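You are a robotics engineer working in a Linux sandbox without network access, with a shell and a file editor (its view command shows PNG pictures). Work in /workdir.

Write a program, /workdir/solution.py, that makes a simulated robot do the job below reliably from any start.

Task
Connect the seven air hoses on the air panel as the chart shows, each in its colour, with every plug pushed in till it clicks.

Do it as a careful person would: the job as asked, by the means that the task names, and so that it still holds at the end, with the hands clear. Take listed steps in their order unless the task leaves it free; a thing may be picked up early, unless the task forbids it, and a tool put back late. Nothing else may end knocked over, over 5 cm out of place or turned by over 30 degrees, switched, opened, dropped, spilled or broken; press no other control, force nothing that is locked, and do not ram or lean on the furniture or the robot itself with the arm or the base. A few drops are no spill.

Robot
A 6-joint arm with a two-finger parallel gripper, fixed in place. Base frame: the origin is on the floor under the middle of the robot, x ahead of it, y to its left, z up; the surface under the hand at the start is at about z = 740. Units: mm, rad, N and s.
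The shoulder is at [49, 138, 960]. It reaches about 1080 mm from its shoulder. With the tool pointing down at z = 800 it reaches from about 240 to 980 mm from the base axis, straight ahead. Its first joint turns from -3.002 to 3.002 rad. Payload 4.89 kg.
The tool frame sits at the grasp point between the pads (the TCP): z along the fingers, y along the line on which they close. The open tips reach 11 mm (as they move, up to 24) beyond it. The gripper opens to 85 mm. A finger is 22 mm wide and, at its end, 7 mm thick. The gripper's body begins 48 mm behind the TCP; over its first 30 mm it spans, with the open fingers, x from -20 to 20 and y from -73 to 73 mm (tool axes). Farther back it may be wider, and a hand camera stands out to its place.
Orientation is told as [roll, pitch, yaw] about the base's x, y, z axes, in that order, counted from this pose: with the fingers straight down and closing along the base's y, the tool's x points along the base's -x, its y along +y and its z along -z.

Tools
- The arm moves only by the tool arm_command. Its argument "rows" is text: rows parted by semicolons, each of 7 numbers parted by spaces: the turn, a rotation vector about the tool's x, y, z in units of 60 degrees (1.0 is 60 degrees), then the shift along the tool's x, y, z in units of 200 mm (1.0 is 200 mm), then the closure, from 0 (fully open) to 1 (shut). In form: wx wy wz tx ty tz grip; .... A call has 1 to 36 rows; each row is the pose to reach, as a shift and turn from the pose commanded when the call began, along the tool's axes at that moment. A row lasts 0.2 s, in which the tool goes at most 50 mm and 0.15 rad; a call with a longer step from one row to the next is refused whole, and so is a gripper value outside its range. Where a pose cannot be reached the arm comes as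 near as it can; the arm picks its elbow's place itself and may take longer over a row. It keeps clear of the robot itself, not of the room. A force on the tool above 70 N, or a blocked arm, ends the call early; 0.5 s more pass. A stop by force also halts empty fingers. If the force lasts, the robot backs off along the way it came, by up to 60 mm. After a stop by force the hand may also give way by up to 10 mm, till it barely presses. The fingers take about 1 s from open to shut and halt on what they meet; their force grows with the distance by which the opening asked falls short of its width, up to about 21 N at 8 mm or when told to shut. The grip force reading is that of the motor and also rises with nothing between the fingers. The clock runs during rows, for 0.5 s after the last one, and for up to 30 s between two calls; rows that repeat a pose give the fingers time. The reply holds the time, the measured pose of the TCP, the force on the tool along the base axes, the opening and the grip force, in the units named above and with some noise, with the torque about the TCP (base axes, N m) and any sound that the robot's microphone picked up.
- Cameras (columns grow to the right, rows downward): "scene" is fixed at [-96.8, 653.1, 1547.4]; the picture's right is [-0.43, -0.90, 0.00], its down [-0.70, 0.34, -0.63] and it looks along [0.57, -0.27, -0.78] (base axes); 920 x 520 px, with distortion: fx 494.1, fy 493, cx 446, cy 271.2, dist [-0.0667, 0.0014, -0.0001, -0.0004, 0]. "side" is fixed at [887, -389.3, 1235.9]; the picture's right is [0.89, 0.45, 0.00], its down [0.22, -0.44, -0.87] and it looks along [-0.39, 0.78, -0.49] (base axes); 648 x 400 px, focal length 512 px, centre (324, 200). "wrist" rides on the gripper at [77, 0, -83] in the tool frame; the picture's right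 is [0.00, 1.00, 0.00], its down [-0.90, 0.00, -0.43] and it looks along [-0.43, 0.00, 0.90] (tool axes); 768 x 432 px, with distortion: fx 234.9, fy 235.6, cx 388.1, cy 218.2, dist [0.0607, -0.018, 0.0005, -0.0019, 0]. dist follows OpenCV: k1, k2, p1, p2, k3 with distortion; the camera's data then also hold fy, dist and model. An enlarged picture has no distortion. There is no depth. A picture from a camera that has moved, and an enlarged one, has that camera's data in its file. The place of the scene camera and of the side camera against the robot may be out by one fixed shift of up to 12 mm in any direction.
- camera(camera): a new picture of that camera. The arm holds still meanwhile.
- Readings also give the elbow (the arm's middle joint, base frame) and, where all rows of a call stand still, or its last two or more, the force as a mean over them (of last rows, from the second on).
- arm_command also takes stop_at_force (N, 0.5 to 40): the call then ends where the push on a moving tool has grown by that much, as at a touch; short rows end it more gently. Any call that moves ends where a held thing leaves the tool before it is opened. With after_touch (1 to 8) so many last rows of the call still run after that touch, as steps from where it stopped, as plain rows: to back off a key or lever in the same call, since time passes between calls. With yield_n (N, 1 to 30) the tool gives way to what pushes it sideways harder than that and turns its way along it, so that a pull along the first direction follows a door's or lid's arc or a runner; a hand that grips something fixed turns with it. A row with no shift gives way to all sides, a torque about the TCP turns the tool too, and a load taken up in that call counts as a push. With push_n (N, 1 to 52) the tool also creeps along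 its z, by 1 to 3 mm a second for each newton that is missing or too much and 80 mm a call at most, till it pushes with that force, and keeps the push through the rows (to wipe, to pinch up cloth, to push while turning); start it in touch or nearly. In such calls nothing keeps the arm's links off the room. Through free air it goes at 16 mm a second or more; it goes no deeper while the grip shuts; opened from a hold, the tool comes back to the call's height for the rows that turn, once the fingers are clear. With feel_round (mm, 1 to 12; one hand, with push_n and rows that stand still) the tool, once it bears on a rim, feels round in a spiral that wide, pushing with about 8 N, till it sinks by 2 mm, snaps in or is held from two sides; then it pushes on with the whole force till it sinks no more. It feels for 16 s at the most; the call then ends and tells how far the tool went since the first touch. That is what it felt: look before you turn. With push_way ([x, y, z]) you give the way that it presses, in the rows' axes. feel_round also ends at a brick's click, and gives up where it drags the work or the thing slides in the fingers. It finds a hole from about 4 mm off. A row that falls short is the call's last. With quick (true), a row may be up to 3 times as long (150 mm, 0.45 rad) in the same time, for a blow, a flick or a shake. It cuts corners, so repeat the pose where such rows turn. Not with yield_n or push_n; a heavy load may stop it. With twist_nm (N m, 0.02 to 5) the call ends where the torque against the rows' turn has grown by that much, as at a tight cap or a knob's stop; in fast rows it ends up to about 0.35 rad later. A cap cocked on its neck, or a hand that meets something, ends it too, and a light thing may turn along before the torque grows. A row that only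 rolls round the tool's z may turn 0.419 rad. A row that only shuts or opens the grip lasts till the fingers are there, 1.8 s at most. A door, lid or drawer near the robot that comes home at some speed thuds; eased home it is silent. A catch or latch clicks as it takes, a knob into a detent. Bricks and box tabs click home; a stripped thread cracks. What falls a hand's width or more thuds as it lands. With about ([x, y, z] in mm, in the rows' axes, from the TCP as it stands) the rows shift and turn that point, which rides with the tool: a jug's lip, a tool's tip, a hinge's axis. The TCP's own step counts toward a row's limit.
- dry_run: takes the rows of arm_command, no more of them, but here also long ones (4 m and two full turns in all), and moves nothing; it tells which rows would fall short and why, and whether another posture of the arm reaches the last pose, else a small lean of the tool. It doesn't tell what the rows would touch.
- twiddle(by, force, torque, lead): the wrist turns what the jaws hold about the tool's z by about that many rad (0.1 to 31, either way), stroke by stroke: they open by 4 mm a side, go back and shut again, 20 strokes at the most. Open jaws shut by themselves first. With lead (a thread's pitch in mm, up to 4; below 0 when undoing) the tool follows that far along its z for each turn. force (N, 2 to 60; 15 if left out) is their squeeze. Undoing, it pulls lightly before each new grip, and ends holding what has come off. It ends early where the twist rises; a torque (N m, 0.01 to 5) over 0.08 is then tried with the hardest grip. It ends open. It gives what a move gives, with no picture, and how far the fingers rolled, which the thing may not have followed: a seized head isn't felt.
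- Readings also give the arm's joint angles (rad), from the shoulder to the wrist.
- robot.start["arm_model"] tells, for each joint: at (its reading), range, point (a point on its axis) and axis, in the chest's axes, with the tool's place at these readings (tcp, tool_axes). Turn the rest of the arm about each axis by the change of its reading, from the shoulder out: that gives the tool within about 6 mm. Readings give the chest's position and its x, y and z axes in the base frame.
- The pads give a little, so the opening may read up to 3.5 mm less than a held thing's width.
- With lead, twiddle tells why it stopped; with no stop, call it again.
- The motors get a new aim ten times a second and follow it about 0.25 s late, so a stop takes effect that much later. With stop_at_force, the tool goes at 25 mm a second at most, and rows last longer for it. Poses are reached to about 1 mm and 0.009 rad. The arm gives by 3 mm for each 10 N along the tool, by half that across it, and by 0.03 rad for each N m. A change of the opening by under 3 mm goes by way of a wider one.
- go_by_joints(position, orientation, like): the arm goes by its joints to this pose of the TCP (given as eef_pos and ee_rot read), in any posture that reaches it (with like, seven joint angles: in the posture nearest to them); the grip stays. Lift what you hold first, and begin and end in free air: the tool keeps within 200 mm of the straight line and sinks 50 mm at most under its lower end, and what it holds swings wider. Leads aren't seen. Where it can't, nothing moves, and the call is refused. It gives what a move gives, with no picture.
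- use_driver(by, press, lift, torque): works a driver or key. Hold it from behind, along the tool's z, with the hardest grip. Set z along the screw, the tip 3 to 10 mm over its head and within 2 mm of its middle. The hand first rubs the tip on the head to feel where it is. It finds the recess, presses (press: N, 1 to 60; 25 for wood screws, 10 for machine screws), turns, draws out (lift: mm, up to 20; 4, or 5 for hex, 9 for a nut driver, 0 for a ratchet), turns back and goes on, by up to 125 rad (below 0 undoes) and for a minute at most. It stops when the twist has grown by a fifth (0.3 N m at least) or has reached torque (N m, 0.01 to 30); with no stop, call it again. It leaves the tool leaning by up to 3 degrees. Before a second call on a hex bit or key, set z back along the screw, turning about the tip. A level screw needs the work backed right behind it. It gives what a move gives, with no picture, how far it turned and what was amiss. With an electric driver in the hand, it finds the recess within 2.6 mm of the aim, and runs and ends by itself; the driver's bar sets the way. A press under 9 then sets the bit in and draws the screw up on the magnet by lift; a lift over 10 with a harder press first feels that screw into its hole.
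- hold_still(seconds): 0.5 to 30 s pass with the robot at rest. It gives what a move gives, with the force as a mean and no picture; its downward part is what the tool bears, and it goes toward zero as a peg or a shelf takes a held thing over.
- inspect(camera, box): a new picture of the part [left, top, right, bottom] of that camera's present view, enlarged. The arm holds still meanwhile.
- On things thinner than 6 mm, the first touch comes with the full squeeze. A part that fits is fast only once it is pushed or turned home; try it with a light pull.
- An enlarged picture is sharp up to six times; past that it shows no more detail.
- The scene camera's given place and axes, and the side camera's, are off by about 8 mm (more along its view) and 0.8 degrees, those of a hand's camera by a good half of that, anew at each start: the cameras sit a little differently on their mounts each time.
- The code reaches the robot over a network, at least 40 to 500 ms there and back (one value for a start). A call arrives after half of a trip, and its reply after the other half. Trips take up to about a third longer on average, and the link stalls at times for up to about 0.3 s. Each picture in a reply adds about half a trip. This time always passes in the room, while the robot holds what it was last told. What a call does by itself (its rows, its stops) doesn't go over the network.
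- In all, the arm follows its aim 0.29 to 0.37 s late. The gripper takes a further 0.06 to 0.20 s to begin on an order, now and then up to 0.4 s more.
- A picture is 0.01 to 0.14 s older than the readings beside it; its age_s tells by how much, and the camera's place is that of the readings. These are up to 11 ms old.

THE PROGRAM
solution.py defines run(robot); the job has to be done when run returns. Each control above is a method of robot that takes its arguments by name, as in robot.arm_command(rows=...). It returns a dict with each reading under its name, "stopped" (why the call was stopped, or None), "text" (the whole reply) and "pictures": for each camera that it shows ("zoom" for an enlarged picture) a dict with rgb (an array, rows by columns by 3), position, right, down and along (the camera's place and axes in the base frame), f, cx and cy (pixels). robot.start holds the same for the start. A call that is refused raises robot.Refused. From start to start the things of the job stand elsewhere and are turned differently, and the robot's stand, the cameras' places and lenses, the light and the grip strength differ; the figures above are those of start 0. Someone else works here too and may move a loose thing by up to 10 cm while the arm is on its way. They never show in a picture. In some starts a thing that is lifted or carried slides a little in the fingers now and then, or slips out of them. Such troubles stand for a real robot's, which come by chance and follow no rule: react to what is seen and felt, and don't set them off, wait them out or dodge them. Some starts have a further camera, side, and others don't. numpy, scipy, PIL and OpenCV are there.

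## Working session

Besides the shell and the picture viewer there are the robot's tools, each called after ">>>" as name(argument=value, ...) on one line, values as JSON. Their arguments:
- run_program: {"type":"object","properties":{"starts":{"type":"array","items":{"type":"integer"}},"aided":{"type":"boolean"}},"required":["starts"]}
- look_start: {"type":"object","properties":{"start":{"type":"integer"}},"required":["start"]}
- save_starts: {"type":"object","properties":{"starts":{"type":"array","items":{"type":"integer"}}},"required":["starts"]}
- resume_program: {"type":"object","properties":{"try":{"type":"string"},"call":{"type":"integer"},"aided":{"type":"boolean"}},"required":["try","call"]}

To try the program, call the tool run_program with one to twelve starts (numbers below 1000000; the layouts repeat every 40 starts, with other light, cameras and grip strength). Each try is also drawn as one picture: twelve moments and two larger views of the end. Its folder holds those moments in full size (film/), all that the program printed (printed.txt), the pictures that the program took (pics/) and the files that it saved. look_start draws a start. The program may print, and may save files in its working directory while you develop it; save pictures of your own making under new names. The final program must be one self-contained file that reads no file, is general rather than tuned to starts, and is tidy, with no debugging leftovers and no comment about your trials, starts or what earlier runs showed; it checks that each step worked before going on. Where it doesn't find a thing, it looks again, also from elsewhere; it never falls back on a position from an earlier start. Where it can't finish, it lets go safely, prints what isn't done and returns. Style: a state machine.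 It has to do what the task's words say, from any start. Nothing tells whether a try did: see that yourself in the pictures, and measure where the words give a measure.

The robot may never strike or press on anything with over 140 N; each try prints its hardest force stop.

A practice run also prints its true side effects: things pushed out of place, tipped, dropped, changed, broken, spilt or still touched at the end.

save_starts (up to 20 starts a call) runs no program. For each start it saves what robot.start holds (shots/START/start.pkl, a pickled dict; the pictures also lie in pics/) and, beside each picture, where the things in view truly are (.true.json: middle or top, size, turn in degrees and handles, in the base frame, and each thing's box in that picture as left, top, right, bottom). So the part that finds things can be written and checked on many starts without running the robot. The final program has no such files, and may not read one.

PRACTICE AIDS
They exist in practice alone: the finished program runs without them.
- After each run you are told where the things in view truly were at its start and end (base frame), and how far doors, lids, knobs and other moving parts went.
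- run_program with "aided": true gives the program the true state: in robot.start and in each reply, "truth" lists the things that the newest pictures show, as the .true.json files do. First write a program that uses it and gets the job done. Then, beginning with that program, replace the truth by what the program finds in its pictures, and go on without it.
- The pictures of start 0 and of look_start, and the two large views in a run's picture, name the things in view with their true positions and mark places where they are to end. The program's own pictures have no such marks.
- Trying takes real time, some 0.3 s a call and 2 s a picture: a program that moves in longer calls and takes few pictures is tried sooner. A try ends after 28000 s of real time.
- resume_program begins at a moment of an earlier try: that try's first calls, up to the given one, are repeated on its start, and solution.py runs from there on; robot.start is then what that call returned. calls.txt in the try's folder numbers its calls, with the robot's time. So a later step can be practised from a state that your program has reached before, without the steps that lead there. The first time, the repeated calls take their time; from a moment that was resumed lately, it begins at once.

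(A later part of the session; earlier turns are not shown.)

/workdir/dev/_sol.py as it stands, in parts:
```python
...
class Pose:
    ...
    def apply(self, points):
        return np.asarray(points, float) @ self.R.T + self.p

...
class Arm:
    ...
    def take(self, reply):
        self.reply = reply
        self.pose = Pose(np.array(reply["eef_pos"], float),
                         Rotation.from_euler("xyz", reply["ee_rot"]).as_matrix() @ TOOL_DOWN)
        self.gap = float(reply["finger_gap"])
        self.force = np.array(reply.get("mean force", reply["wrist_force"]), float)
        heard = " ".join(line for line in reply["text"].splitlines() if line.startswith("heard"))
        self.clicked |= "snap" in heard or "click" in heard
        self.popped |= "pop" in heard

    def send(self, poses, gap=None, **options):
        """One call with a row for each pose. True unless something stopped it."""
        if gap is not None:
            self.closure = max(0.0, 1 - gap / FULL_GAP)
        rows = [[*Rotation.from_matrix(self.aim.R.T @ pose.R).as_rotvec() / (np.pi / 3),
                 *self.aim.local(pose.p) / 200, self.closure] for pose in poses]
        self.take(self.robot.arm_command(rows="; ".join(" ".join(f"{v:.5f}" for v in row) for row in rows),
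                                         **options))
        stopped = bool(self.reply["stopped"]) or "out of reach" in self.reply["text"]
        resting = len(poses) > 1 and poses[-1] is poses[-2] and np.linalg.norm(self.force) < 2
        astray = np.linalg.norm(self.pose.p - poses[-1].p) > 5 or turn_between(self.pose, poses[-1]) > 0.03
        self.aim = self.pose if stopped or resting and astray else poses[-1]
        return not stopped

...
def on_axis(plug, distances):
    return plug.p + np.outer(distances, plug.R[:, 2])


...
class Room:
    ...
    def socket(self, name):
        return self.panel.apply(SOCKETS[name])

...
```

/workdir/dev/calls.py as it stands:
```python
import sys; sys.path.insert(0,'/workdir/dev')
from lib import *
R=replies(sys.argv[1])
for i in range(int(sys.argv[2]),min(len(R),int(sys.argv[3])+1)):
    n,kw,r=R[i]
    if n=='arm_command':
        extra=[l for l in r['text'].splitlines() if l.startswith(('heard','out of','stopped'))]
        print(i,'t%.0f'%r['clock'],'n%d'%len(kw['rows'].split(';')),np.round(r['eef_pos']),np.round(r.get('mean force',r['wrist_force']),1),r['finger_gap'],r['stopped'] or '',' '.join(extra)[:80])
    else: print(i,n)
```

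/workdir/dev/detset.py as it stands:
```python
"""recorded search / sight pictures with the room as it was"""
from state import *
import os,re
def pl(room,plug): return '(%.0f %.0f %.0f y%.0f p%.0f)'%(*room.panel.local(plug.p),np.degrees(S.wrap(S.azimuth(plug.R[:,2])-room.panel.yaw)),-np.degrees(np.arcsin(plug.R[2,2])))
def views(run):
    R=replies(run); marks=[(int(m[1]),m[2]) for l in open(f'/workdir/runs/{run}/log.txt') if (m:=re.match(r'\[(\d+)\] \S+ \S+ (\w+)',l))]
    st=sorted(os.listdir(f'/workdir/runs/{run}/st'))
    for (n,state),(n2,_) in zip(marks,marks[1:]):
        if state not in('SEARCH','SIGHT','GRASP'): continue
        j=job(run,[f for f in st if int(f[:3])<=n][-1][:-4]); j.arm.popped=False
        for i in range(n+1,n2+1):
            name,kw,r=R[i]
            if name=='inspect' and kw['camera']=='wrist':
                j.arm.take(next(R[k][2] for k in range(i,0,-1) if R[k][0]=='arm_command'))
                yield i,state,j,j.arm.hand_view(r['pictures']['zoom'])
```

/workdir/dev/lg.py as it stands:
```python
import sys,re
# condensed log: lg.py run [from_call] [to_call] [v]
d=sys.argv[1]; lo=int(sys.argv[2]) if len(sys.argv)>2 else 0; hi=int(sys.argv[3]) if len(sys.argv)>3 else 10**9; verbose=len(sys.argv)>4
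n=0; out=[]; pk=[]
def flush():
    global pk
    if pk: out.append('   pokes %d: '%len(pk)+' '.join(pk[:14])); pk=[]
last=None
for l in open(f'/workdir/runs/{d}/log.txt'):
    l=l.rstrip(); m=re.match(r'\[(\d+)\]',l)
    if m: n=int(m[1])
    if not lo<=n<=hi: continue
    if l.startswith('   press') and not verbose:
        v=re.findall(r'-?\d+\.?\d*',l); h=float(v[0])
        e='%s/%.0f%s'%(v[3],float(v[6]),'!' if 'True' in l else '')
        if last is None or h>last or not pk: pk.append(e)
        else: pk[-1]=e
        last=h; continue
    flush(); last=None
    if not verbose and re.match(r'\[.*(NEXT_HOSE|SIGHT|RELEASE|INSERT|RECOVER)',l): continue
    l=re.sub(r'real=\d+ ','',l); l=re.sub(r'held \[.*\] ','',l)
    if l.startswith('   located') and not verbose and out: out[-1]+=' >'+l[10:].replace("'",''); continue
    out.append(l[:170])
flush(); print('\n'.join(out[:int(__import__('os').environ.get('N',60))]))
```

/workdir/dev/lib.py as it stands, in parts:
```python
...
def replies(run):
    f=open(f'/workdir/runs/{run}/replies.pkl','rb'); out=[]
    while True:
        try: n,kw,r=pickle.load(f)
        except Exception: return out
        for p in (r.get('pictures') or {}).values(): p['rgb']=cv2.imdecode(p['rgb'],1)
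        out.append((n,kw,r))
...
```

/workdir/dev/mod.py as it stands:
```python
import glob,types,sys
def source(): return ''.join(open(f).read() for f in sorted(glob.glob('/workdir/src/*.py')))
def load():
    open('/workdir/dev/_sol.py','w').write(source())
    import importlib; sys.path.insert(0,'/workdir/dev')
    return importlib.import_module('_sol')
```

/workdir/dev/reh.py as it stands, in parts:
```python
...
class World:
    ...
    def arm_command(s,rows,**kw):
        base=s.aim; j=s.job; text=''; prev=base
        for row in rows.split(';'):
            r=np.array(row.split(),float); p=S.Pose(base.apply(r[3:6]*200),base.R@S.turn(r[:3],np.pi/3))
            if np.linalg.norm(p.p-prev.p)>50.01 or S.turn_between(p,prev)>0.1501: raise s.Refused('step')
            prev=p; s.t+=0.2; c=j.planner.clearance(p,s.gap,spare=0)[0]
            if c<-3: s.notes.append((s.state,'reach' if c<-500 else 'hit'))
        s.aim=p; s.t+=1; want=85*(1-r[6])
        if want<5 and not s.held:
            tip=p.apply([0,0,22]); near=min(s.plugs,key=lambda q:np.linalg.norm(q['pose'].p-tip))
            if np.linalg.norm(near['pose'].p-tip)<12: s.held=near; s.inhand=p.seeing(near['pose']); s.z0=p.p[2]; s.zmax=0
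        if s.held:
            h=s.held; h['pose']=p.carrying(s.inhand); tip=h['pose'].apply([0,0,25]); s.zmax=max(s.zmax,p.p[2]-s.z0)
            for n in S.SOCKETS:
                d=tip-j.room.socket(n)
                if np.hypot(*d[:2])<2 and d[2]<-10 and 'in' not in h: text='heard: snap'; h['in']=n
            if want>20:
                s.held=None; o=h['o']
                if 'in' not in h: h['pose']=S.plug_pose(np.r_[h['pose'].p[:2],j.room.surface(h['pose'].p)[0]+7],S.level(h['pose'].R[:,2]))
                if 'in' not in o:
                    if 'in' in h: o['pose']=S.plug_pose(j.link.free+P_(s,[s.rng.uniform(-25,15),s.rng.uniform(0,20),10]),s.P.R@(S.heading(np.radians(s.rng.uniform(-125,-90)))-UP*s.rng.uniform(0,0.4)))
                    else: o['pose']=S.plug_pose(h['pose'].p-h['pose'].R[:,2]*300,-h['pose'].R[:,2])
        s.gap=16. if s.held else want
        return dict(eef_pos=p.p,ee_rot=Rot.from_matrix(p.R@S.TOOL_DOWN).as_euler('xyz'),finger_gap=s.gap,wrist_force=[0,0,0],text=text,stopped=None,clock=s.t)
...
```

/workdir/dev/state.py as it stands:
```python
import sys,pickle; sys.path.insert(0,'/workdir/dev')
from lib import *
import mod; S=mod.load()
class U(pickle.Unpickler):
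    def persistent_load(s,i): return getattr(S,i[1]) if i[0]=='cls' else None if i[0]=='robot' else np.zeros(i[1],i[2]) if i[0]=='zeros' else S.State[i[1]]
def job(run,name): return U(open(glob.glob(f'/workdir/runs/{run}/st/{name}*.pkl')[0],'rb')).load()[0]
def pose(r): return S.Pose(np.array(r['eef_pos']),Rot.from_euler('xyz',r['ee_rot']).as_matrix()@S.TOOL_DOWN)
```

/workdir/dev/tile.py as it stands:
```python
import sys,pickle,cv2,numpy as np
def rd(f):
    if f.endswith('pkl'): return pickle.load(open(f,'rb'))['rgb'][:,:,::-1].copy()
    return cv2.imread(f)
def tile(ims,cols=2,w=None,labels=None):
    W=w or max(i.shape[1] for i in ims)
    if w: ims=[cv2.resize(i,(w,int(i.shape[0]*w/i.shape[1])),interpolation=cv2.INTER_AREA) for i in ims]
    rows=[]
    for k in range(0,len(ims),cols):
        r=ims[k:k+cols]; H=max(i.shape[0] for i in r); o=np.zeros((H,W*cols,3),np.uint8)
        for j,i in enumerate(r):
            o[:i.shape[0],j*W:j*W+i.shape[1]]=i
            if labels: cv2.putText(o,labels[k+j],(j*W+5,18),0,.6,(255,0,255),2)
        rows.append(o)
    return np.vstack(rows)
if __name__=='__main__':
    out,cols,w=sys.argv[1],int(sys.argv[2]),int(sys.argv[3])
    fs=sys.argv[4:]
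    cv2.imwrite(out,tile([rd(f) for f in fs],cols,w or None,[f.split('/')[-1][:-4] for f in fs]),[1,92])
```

```bash
cd /workdir; cat > dev/tr.py <<'EOF'
# trouble lines of runs, each with the state line before it
import sys,re,glob
for pat in sys.argv[1:]:
  for d in sorted(glob.glob(f'/workdir/runs/{pat}*')):
    out=[]; st=''; pokes=[]; last=None; loc=''
    for l in open(d+'/log.txt'):
        l=l.rstrip()
        if l.startswith('['):
            if 'RECOVER' not in l: st=re.sub(r't=\d+ real=\d+ |held \[.*\] ','',l); loc=''
            if 'INSERT' in l: pokes.append(0); last=None
        elif l.startswith('   press'):
            h=float(l.split()[1]); pokes[-1]+= last is None or h>last; last=h
        elif l.startswith('   located'): loc=' >'+l[10:].replace("'",'')
        elif not l.startswith('   '): out.append(f'  {st[:62]}{loc} :: {l.split(": ",1)[-1][:44]}')
    print(d.split('/')[-1],'pokes',''.join(str(min(p,9)) for p in pokes)); print(*out[:int(__import__('os').environ.get('N',12))],sep='\n') if out else 0
EOF
python3 dev/tr.py 021; grep -h check runs/021*/log.txt | awk '{printf "%s:%s/%s ",$2,$3,$4} END{print ""}'
```

```text
021_start104 pokes 11111111111111
  [413] GRASP 1D (-123.8 -223.8 12.4) yaw -123 pitch 12 m1.00 > ((-124.0 -219.9 9.5) yaw -124 pitch 13, 0.96) :: the hand met something on its way to the plu
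  [437] GRASP 1D (-123.8 -223.7 12.2) yaw -123 pitch 11 m1.00 > ((-124.1 -219.7 9.3) yaw -124 pitch 12, 0.95) :: the hand met something on its way to the plu
  [451] GRASP 1D (-124.7 -218.5 7.0) yaw -114 pitch 0 m1.00 > ((-123.9 -220.2 9.6) yaw -124 pitch 13, 1.0) :: the hand met something on its way to the plu
  [477] GRASP 1D (-125.3 -222.1 11.6) yaw -124 pitch 12 m1.00 > ((-123.6 -219.8 9.5) yaw -124 pitch 13, 0.91) :: the hand met something on its way to the plu
  [501] GRASP 1D (-126.1 -220.5 7.0) yaw -113 pitch -0 m0.94 > ((-123.7 -220.1 9.5) yaw -124 pitch 13, 0.85) :: the hand met something on its way to the plu
  [525] GRASP 1D (-122.5 -218.7 7.1) yaw -129 pitch 0 m0.94 > ((-123.9 -219.9 9.1) yaw -124 pitch 11, 0.88) :: the hand met something on its way to the plu
021_start41 pokes 1
  [46] GRASP 7G (206.4 -212.8 10.9) yaw -84 pitch 7 m0.88 > ((207.5 -209.6 7.9) yaw -84 pitch 5, 0.84) :: the fingers missed the plug
  [57] SEARCH 7G :: no red plug was found that the hand can take
  [74] GRASP 7G (208.5 -157.6 7.0) yaw -87 pitch -0 m0.92 :: the hand can't get at the plug
  [78] SEARCH 7G :: no red plug was found that the hand can take
  [90] SEARCH 7G :: no red plug was found that the hand can take
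  [102] SEARCH 7G :: no red plug was found that the hand can take
  [114] SEARCH 7G :: no red plug was found that the hand can take
  [126] SEARCH 7G :: no red plug was found that the hand can take
  [126] SEARCH 7G :: dev stop
021_start43 pokes 11111111111111
021_start45 pokes 11111111111111
021_start62 pokes 111911
  [112] INSERT 5F slant 45 gap 16.1 :: the plug didn't find the socket
  [165] MOVE_HOSE 5F slant 45 gap 16.1 :: there is no place to lay the plug down
  [215] SIGHT 5F :: the plug is not where it was expected
  [222] SIGHT 5F :: the plug is not where it was expected
  [234] GRASP 5F (84.5 -232.5 10.6) yaw -110 pitch 26 m0.71 > ((83.3 -232.8 11.4) yaw -106 pitch 18, 0.55) :: the fingers missed the plug
  [248] SIGHT 5F :: the plug is not where it was expected
  [260] GRASP 5F (87.9 -238.4 7.1) yaw -87 pitch 0 m0.66 > ((89.3 -239.9 11.2) yaw -100 pitch 17, 0.78) :: the hand met something on its way to the plu
  [314] GRASP 6E (129.5 -224.3 10.1) yaw -98 pitch 12 m0.96 > ((128.8 -223.2 11.6) yaw -98 pitch 19, 0.64) :: the hand met something on its way to the plu
  [314] GRASP 6E (129.5 -224.3 10.1) yaw -98 pitch 12 m0.96 > ((128.8 -223.2 11.6) yaw -98 pitch 19, 0.64) :: dev stop
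021_start63 pokes 11111111111111
  [369] GRASP 1D (-150.8 -212.7 7.1) yaw -122 pitch 0 m1.00 > None :: the plug is no longer where it was seen
  [390] GRASP 1D (-150.9 -212.5 7.1) yaw -122 pitch 0 m0.98 > None :: the plug is no longer where it was seen
  [411] GRASP 1D (-153.0 -213.9 7.0) yaw -117 pitch 0 m1.00 > None :: the plug is no longer where it was seen
  [463] CARRY 2C slant 61 gap 14.3 :: the arm was stopped on its way
  [474] GRASP 2C (-85.3 -138.6 16.9) yaw -144 pitch -0 m1.00 > None :: the plug is no longer where it was seen
  [485] GRASP 2C (-88.1 -140.4 17.0) yaw -141 pitch 0 m0.90 > None :: the plug is no longer where it was seen
  [506] GRASP 2C (-82.8 -139.1 17.0) yaw -148 pitch -0 m0.98 > None :: the plug is no longer where it was seen
021_start68 pokes 11112111112111
  [125] GRASP 5F (34.9 -210.3 7.0) yaw -115 pitch 0 m0.92 > None :: the plug is no longer where it was seen
  [134] SIGHT 5F :: the plug is not where it was expected
021_start77 pokes 9111122111119211
  [32] INSERT 7G slant 45 gap 13.9 :: the plug didn't find the socket
  [419] INSERT 4B slant 61 gap 14.6 :: the plug didn't find the socket
1:0.37/-0.2 D:0.85/0.8 2:0.83/None C:0.84/-0.4 3:0.53/None A:0.84/0.1 4:0.85/-0.6 B:0.85/-0.4 5:0.47/None F:0.82/-1.3 6:0.86/-0.4 E:0.82/-1.1 7:0.44/-0.6 G:0.83/-1.3 1:0.84/-0.1 3:0.86/1.3 5:0.85/-0.5 7:0.45/-0.1 7:0.74/0.1 1:0.99/2.2 D:0.99/1.9 2:1.0/-0.4 C:0.86/-4.9 3:0.5/None A:0.98/1.4 4:0.98/-1.7 B:0.89/0.0 5:0.46/None F:0.85/-4.7 6:1.0/1.5 E:0.93/1.2 7:1.0/1.3 G:0.97/0.5 3:0.65/None 5:1.0/1.7 1:0.93/0.4 D:0.86/0.2 2:0.93/0.4 C:0.85/-0.3 3:0.8/0.4 A:0.94/0.7 4:0.98/-3.5 B:0.93/0.6 5:0.83/-3.2 F:0.95/-4.0 6:0.99/1.4 E:0.89/0.8 7:0.9/0.4 G:0.93/0.4 1:0.96/0.5 D:0.96/1.2 2:0.92/-1.2 C:0.84/-5.0 3:0.41/1.8 A:1.0/2.2 4:0.99/-0.9 B:0.89/-0.2 5:0.64/None F:0.9/-5.0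 6:0.96/0.7 E:0.86/1.0 7:0.96/0.2 G:0.97/0.5 3:1.0/2.2 1:0.92/0.4 D:0.84/0.2 2:0.91/-0.8 C:0.85/-4.7 3:0.43/0.8 A:0.98/1.7 4:0.99/0.3 B:0.87/-0.2 5:0.99/-2.2 F:0.91/-4.5 6:0.91/1.2 E:0.85/0.7 7:0.94/0.2 G:0.9/-0.2 3:0.85/1.1 1:0.96/0.9 D:0.94/1.7 2:0.91/-2.9 C:0.81/-2.5 3:0.34/1.8 A:0.94/1.2 4:0.98/-3.5 B:0.88/0.3 5:0.38/0.9 F:0.92/0.5 6:0.96/1.6 E:0.87/2.3 7:1.0/1.7 G:0.96/0.3 3:0.85/1.0 5:0.9/None 
```

```bash
cd /workdir && python3 dev/tile.py view/a.jpg 3 600 $(for s in 43 45 63 68 77 104; do ls runs/021_start$s/w*FINISH_scene*; done); python3 dev/tile.py view/b.jpg 3 600 $(ls runs/021_start41/w*RECOVER* | head -3) $(ls runs/021_start104/w*RECOVER* | head -2) $(ls runs/021_start62/w*RECOVER* | head -4); python3 dev/calls.py 021_start41 44 56; N=30 python3 dev/lg.py 021_start62 95 215
```

```text
44 t81 n20 [605.  14. 890.] [ 0.2  0.7 -0.5] 23.6  
45 t83 n2 [605.  14. 890.] [-0.  -0.   0.2] 85.5  
46 inspect
47 t87 n11 [715.  74. 809.] [ 0.3 -0.3 -0.3] 31.6  
48 inspect
49 t90 n6 [722.  72. 786.] [ 0.6 -0.4  0.1] 31.6  
50 t91 n2 [716.  66. 777.] [-0.9  0.4  0.5] 31.6  
51 t92 n1 [713.  61. 772.] [-0.2  0.2  0.1] 31.6  
52 t93 n2 [711.  61. 772.] [2.4 2.5 4.6] 31.9  
53 t94 n2 [712.  61. 775.] [ 1.9 -1.2 11.7] 9.2  
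54 inspect
55 inspect
56 t98 n2 [714.  61. 779.] [-0.  -0.   0.4] 27.9  
[96] t=198 SEARCH 5F
[100] t=206 GRASP 5F (-325.5 -124.4 7.0) yaw 72 pitch 0 m0.88 > ((-324.7 -124.7 10.0) yaw 74 pitch 14, 0.85)
[107] t=222 CARRY 5F slant 45 gap 16.1
   hover 111
   pokes 11: 0.8/8 1.3/9 -2.6/7 1./8 -2.9/8 -6.1/18 1.3/8 1.1/8 1.6/8 1.2/8 1.3/7
INSERT: the plug didn't find the socket
[165] t=319 MOVE_HOSE 5F slant 45 gap 16.1
MOVE_HOSE: there is no place to lay the plug down
[167] t=319 LET_GO 5F slant 45 gap 16.1
[170] t=326 SEARCH 5F
[175] t=338 GRASP 5F (-224.9 119.7 7.0) yaw -0 pitch 0 m0.88 > ((-224.6 119.2 7.0) yaw -0 pitch -0, 0.88)
[182] t=350 MOVE_HOSE 5F slant 90 gap 15.1
   hover 185
[192] t=377 GRASP 5F (-289.8 -130.6 7.0) yaw 23 pitch -0 m0.97 > ((-289.0 -132.1 8.7) yaw 25 pitch 2, 0.78)
[199] t=390 CARRY 5F slant 45 gap 16.0
   hover 203
   pokes 1: -11.8/15!
   free [  44. -240.    0.]
SIGHT: the plug is not where it was expected
```

View /workdir/view/a.jpg

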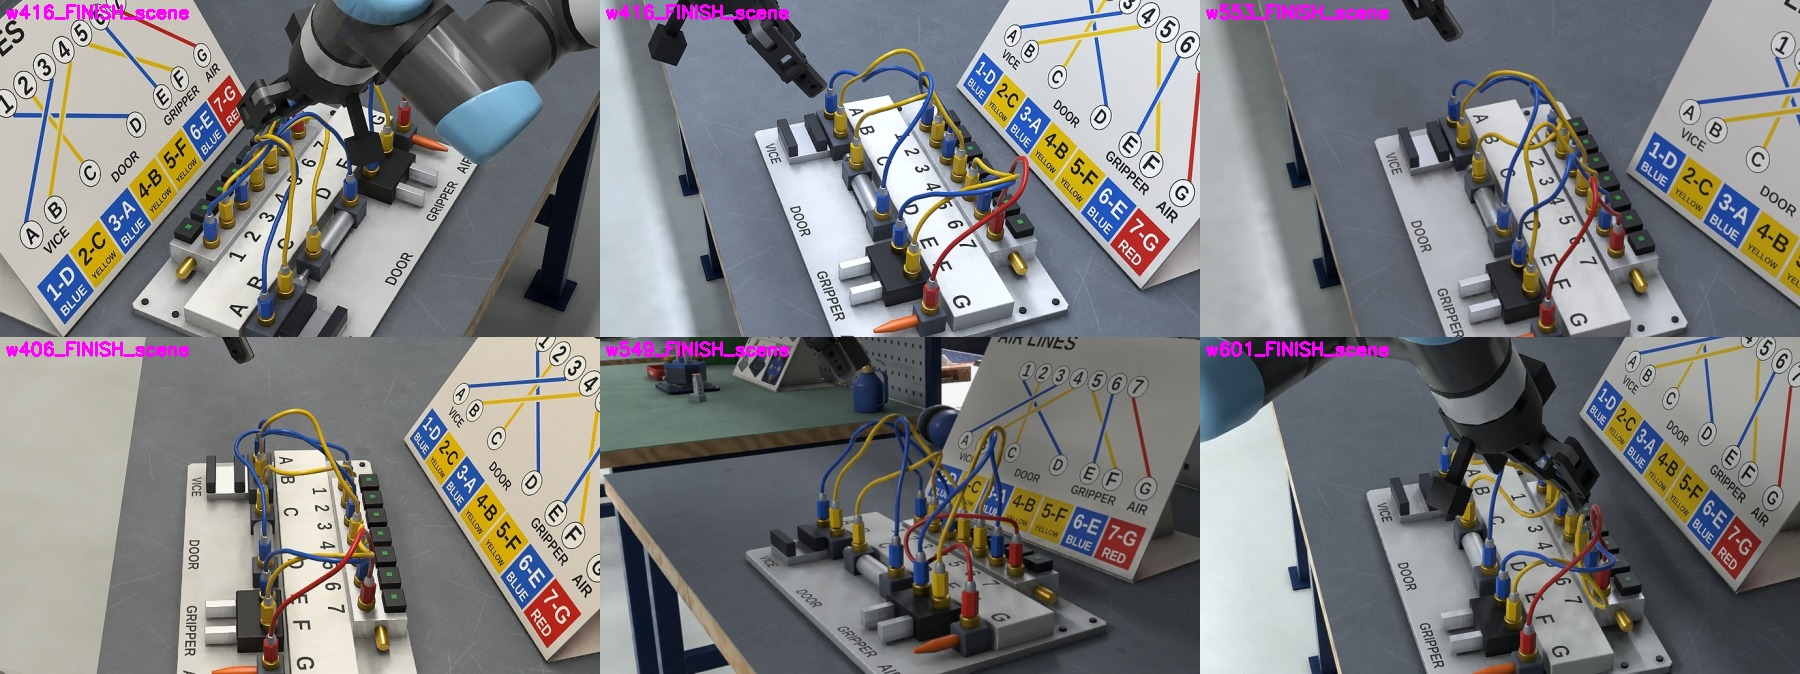

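View /workdir/view/b.jpg

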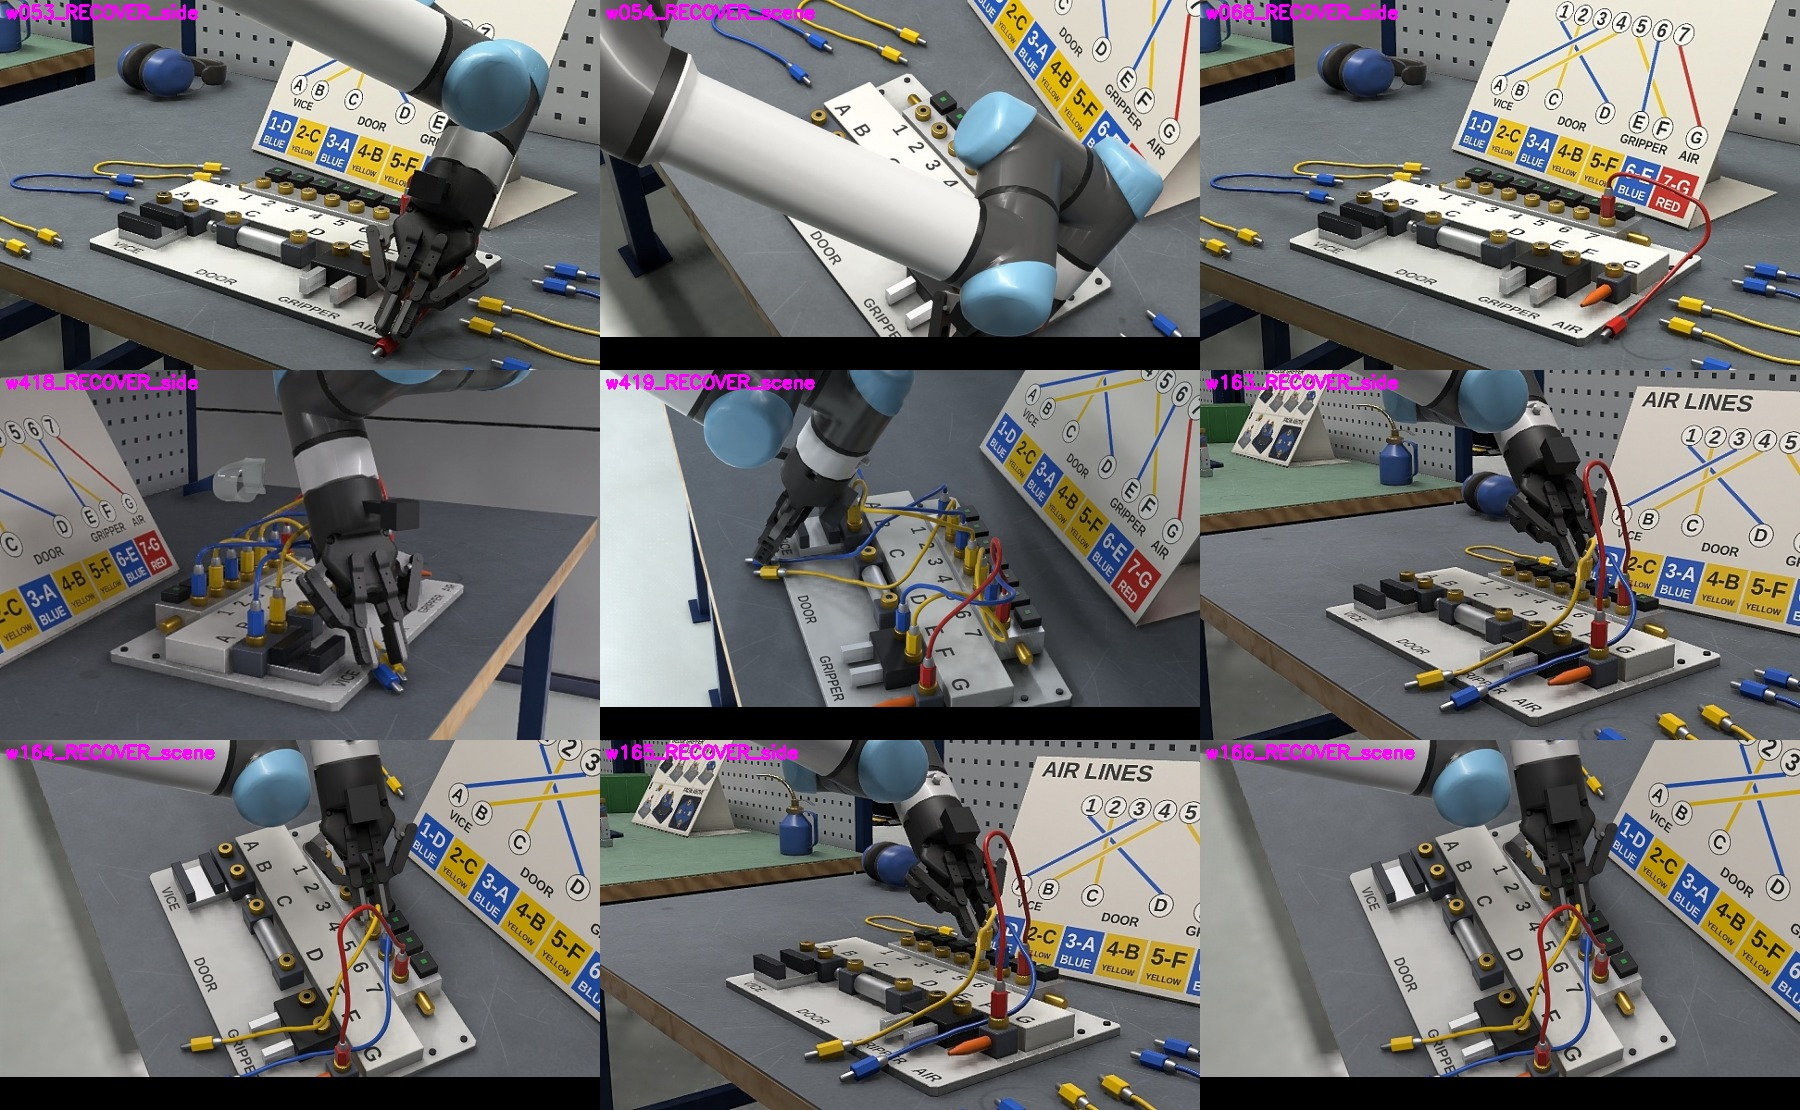

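```bash
cd /workdir && cat > dev/pk.py <<'EOF'
# the presses of one insertion, in the panel's frame: pk.py run call
from state import *
run,n=sys.argv[1],int(sys.argv[2]); j=job(run,'%03d_INSERT'%n); R=replies(run); P=j.room.panel; s=j.side; B=np.array([s,np.cross(S.UP,s),S.UP]).T
print('held',j.hold.plug.p,'gap',j.arm.gap)
for i in range(n+1,n+int(sys.argv[3])):
    name,kw,r=R[i]
    if name!='arm_command': break
    p=pose(r); tip=p.apply(S.on_axis(j.hold.plug,[25])[0]); f=np.array(r.get('mean force',r['wrist_force'])); t=np.array(r['torque'])*1000+np.cross(p.p-tip,f)
    d=(tip-j.room.socket(j.target))@B
    if d[2]<-1.5 or f[2]>5: print(i,d.round(1),'F',(f@B).round(1),'T',(t@B).round(),r['finger_gap'],r['stopped'] or '')
EOF
dev/py dev/pk.py 021_start62 112 52; dev/py dev/pk.py 021_start77 32 55;  dev/py dev/pk.py 021_start77 419 55; grep -n "GRASP\|located\|CARRY\|INSERT" runs/021_start77/log.txt | sed -n '1,4p' | cut -c1-120; grep -B4 "^\[419" runs/021_start77/log.txt | cut -c1-120; dev/py - <<'EOF'
from lib import *
for d in sorted(glob.glob('runs/021*')):
    R=replies(d[5:]); print(d[5:],[(i,l[7:]) for i,(n,kw,r) in enumerate(R) for l in r.get('text','').splitlines() if l.startswith('heard') and l!='heard: snap'],[(i,r['stopped'][:90]) for i,(n,kw,r) in enumerate(R) if r.get('stopped')])
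EOF
```

```text
held [ 1.04  0.   21.84] gap 16.1
116 [-0.5 -1.1  0.8] F [-0.6  1.7  8.2] T [-27. -19.  16.] 16.1 
120 [ 1.3 -0.6  1.3] F [-1.  -0.2  8.6] T [ 30. -39. -33.] 16.1 
124 [-2.3 -0.3 -1.8] F [-1.7  0.3  4.7] T [ -0. -16.  35.] 16.1 
125 [-2.2 -0.6 -2.6] F [-1.3  2.4  7.5] T [25. -7. 16.] 16.1 
129 [0.4 0.6 1. ] F [-1.  -1.4  7.7] T [-12. -32. -11.] 16.1 
133 [-1.6 -0.8 -1.9] F [-0.1  1.7  4.2] T [ 27. -12.  16.] 16.1 
134 [-1.6 -0.7 -2.9] F [-0.1  1.8  7.6] T [  9. -18. -13.] 16.1 
138 [-0.9  0.1 -1.7] F [-0.7 -3.   4.2] T [24. -9.  5.] 16.1 
139 [-0.6  0.  -2.8] F [-0.3 -2.2  6.2] T [-37.   7.   7.] 16.1 
140 [-0.6 -0.2 -4.9] F [ 0.  -1.6  9. ] T [ 13.  27. -35.] 16.1 
141 [-1.3 -0.6 -5.4] F [-0.3  0.4 15.8] T [-11.  59. -13.] 16.1 
142 [-1.4 -0.6 -6.1] F [ 0.3  0.  18.5] T [-2. 63.  0.] 16.1 
146 [ 0.5 -2.1  1.3] F [0.2 0.8 8.1] T [-47. -42. -17.] 16.1 
150 [ 3.4 -0.4  1.1] F [-1.6  1.   7.8] T [-19.   8.   6.] 16.1 
154 [-4.1 -0.7  1.6] F [-0.8  1.5  8.2] T [-19.   7.   3.] 16.1 
158 [ 5.6 -1.2  1.2] F [-0.6  2.1  8. ] T [-45.  21.   2.] 16.1 
162 [-6.8 -0.6  1.3] F [-0.2  3.   7.4] T [-56. -19.   5.] 16.1 
held [-3.1   0.   26.03] gap 13.9
35 [-0.7 -0.1  5.5] F [1.2 1.4 5.8] T [ 3. 81. -1.] 13.9 
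36 [-0.7 -0.3  5.3] F [-0.3  2.4 17.7] T [-54. -24. -39.] 13.9 
40 [0.8 0.4 5.4] F [0.5 1.2 5.7] T [-50.  35.  -5.] 13.9 
41 [0.4 0.2 5.2] F [ 1.5  1.4 10. ] T [-32.   9.  -1.] 13.9 
45 [-2.3 -0.8  5.3] F [0.8 3.2 9.4] T [-54.  16. -33.] 13.9 
50 [0.9 1.6 5.2] F [ 0.7  3.6 11.2] T [-67.  30.  46.] 13.9 
54 [-0.9 -1.3  5.6] F [1.3 0.7 5.8] T [ -4.   3. -26.] 13.9 
55 [-1.1 -1.4  5.5] F [ 0.1  1.6 10.5] T [-11. -22.  23.] 13.9 
59 [-1.4  0.9  5.2] F [-0.7  1.6  6.4] T [ -6. -44.  63.] 13.9 
60 [-1.1  0.3  5.5] F [-0.2  2.6 11.1] T [-74.  42.  -6.] 13.9 
64 [ 0.2 -2.1  5.7] F [0.6 2.  8.2] T [-14.  51. -29.] 13.9 
69 [ 3.6 -0.   5.7] F [0.2 1.1 8.3] T [-31.  46. -27.] 13.9 
73 [-3.2 -1.   5.6] F [1.  2.1 7.3] T [-12. -41.   4.] 13.9 
77 [5.  0.3 5.7] F [-0.1  0.9  6.4] T [-18.  59. -12.] 13.9 
78 [5.1 0.2 5.6] F [-0.6  0.2 12.1] T [-87. -14. -15.] 13.9 
82 [-6.  -0.1  5.7] F [0.2 1.6 8.3] T [-14.  -7.  24.] 13.9 
held [ 1.35 -0.   29.66] gap 14.6
423 [ 0.9  0.5 -1. ] F [ 0.9  0.4 10.3] T [-60.  51. -20.] 14.6 
427 [ 2.7 -1.3 -0.6] F [-0.   0.9  6.6] T [-38.  13.  12.] 14.6 
428 [ 2.9 -1.7 -0.8] F [ 1.5  1.7 13.5] T [-67.  30.  -5.] 14.6 
432 [-2.3 -0.9 -0.9] F [0.1 0.1 5.8] T [-34.  14.  13.] 14.6 
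433 [-2.1 -0.8 -0.9] F [ 0.7  0.1 10.5] T [-14.  18. -17.] 14.6 
437 [ 2.5  2.1 -1.8] F [0.4 0.1 7.4] T [-28.   3. -17.] 13.7 
441 [-1.2 -1.4 -0.8] F [ 0.  -0.3  5.6] T [27. 15. 11.] 13.7 
442 [-1.1 -1.5 -0.9] F [ 0.6  0.  10.3] T [-32.  28. -19.] 13.7 
446 [-0.7  2.  -0.9] F [0.6 0.1 7.1] T [-19.  54.  12.] 13.7 
450 [ 1.4 -1.3 -1. ] F [-0.2 -1.5  7. ] T [ 9. 29. 12.] 13.7 
455 [ 4.3  0.1 -2. ] F [0.2 1.  7.7] T [-44.  38.  -4.] 13.7 
459 [-3.8 -0.3 -3.3] F [-1.4 -0.2  3.6] T [-28.  -1.  -6.] 13.7 
460 [-4.4 -0.2 -8.2] F [-2.1 -0.4  1.4] T [  7. -15. -19.] 13.7 
461 [ -4.6   0.5 -13. ] F [-2.1 -0.3  2.4] T [-29. -47.  -9.] 13.7 
462 [ -4.2   0.5 -13.4] F [ 0.1 -0.1 10.3] T [-27.  51.   7.] 13.7 
463 [ -2.2   0.6 -15.6] F [ 4.7 -0.2 17.5] T [-47. 112.  36.] 13.7 
464 [ -2.2   0.3 -17.5] F [ 5.3 -0.8 17.1] T [ -1. 138.  -9.] 13.7 
465 [ -1.3   0.9 -19.9] F [ 6.2 -1.8 16.9] T [ 19. 200.  -5.] 13.7 
7:[20] t=30 real=31 GRASP 7G (-281.1 -102.7 7.0) yaw -5 pitch 0 m1.00
8:   located ('(-281.1 -103.2 7.0) yaw -5 pitch -0', 0.91)
9:[27] t=42 real=39 CARRY 7G held [-3.1   0.   26.03] slant 45 gap 15.6
11:[32] t=60 real=68 INSERT 7G held [-3.1   0.   26.03] slant 45 gap 13.9
[407] t=728 real=682 SIGHT 4B 
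[410] t=732 real=685 GRASP 4B (88.2 -220.2 12.8) yaw -96 pitch 13 m0.98
   located ('(88.2 -217.5 8.3) yaw -96 pitch 7', 0.97)
[417] t=741 real=690 CARRY 4B held [ 1.35 -0.   29.66] slant 61 gap 16.9
[419] t=747 real=695 INSERT 4B held [ 1.35 -0.   29.66] slant 61 gap 14.6
021_start104 [] []
021_start41 [] []
021_start43 [] []
021_start45 [] []
021_start62 [] [(168, 'stopped in row 3: the force on the tool changed by as much as was asked; the commanded pos')]
021_start63 [] [(465, 'stopped in row 14: the held thing left the tool; the commanded pose is now the measured on')]
021_start68 [] []
021_start77 [] [(90, 'stopped in row 5: the force on the tool changed by as much as was asked; the commanded pos'), (417, 'stopped in row 1: the force on the tool passed its limit at 70 N (the readings are from af'), (471, 'stopped in row 5: the force on the tool changed by as much as was asked; the commanded pos')]
```

```bash
cd /workdir && python3 dev/calls.py 021_start77 411 418 | cut -c1-200; python3 dev/calls.py 021_start63 461 467 | cut -c1-150; cat > /tmp/v.py <<'EOF'
from detset import *
ims=[]
for run,calls in (('021_start63',(369,372,474,477)),('021_start68',(125,128)),('021_start77',(410,412)),('021_start41',(48,)),('021_start104',(415,)),('021_start62',(100,102))):
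    R=replies(run)
    for c in calls:
        i=next(k for k in range(c,c+4) if R[k][0]=='inspect' and R[k][1]['camera']=='wrist')
        f=f'/tmp/{run[-2:]}_{i}.jpg'; cv2.imwrite(f,R[i][2]['pictures']['zoom']['rgb'][:,:,::-1]); ims.append(f)
import os; os.system('python3 dev/tile.py view/a.jpg 4 450 '+' '.join(ims))
EOF
dev/py /tmp/v.py
```

```text
411 t735 n9 [584. 105. 817.] [ 0.  -0.4  0.3] 31.7  
412 inspect
413 t737 n3 [587. 106. 794.] [-0.2  0.1  0.2] 31.7  
414 t738 n2 [581. 103. 782.] [ 0.  -0.2 -0.4] 31.7  
415 t739 n1 [581. 101. 776.] [-0.3 -1.2  5.1] 31.9  
416 t740 n2 [582. 100. 775.] [-5.7  2.2 20.8] 33.6  
417 t741 n2 [580. 103. 776.] [-9.1  6.2 24.4] 16.9 stopped in row 1: the force on the tool passed its limit at 70 N (the readings are from after the stop); the commanded pose is now the measured one s
418 t742 n3 [580. 104. 806.] [-1.4  0.4 -0.3] 14.6  
461 t897 n1 [467. 489. 781.] [-0.5  0.4  0.3] 31.6  
462 t898 n2 [466. 486. 777.] [0.2 0.1 0.5] 31.6  
463 t900 n2 [466. 486. 778.] [ 0.1 -0.7  1.6] 14.3  
464 t901 n3 [467. 486. 807.] [ 0.1  0.2 -0.1] 14.3  
465 t905 n18 [533. 502. 852.] [-0.2  0.  -2.3] 0.1 stopped in row 14: the held thing left the tool; the commanded pose is now the measured one stopped
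466 inspect
467 inspectTraceback (most recent call last):
  File "/tmp/v.py", line 6, in <module>
    i=next(k for k in range(c,c+4) if R[k][0]=='inspect' and R[k][1]['camera']=='wrist')
StopIteration
```

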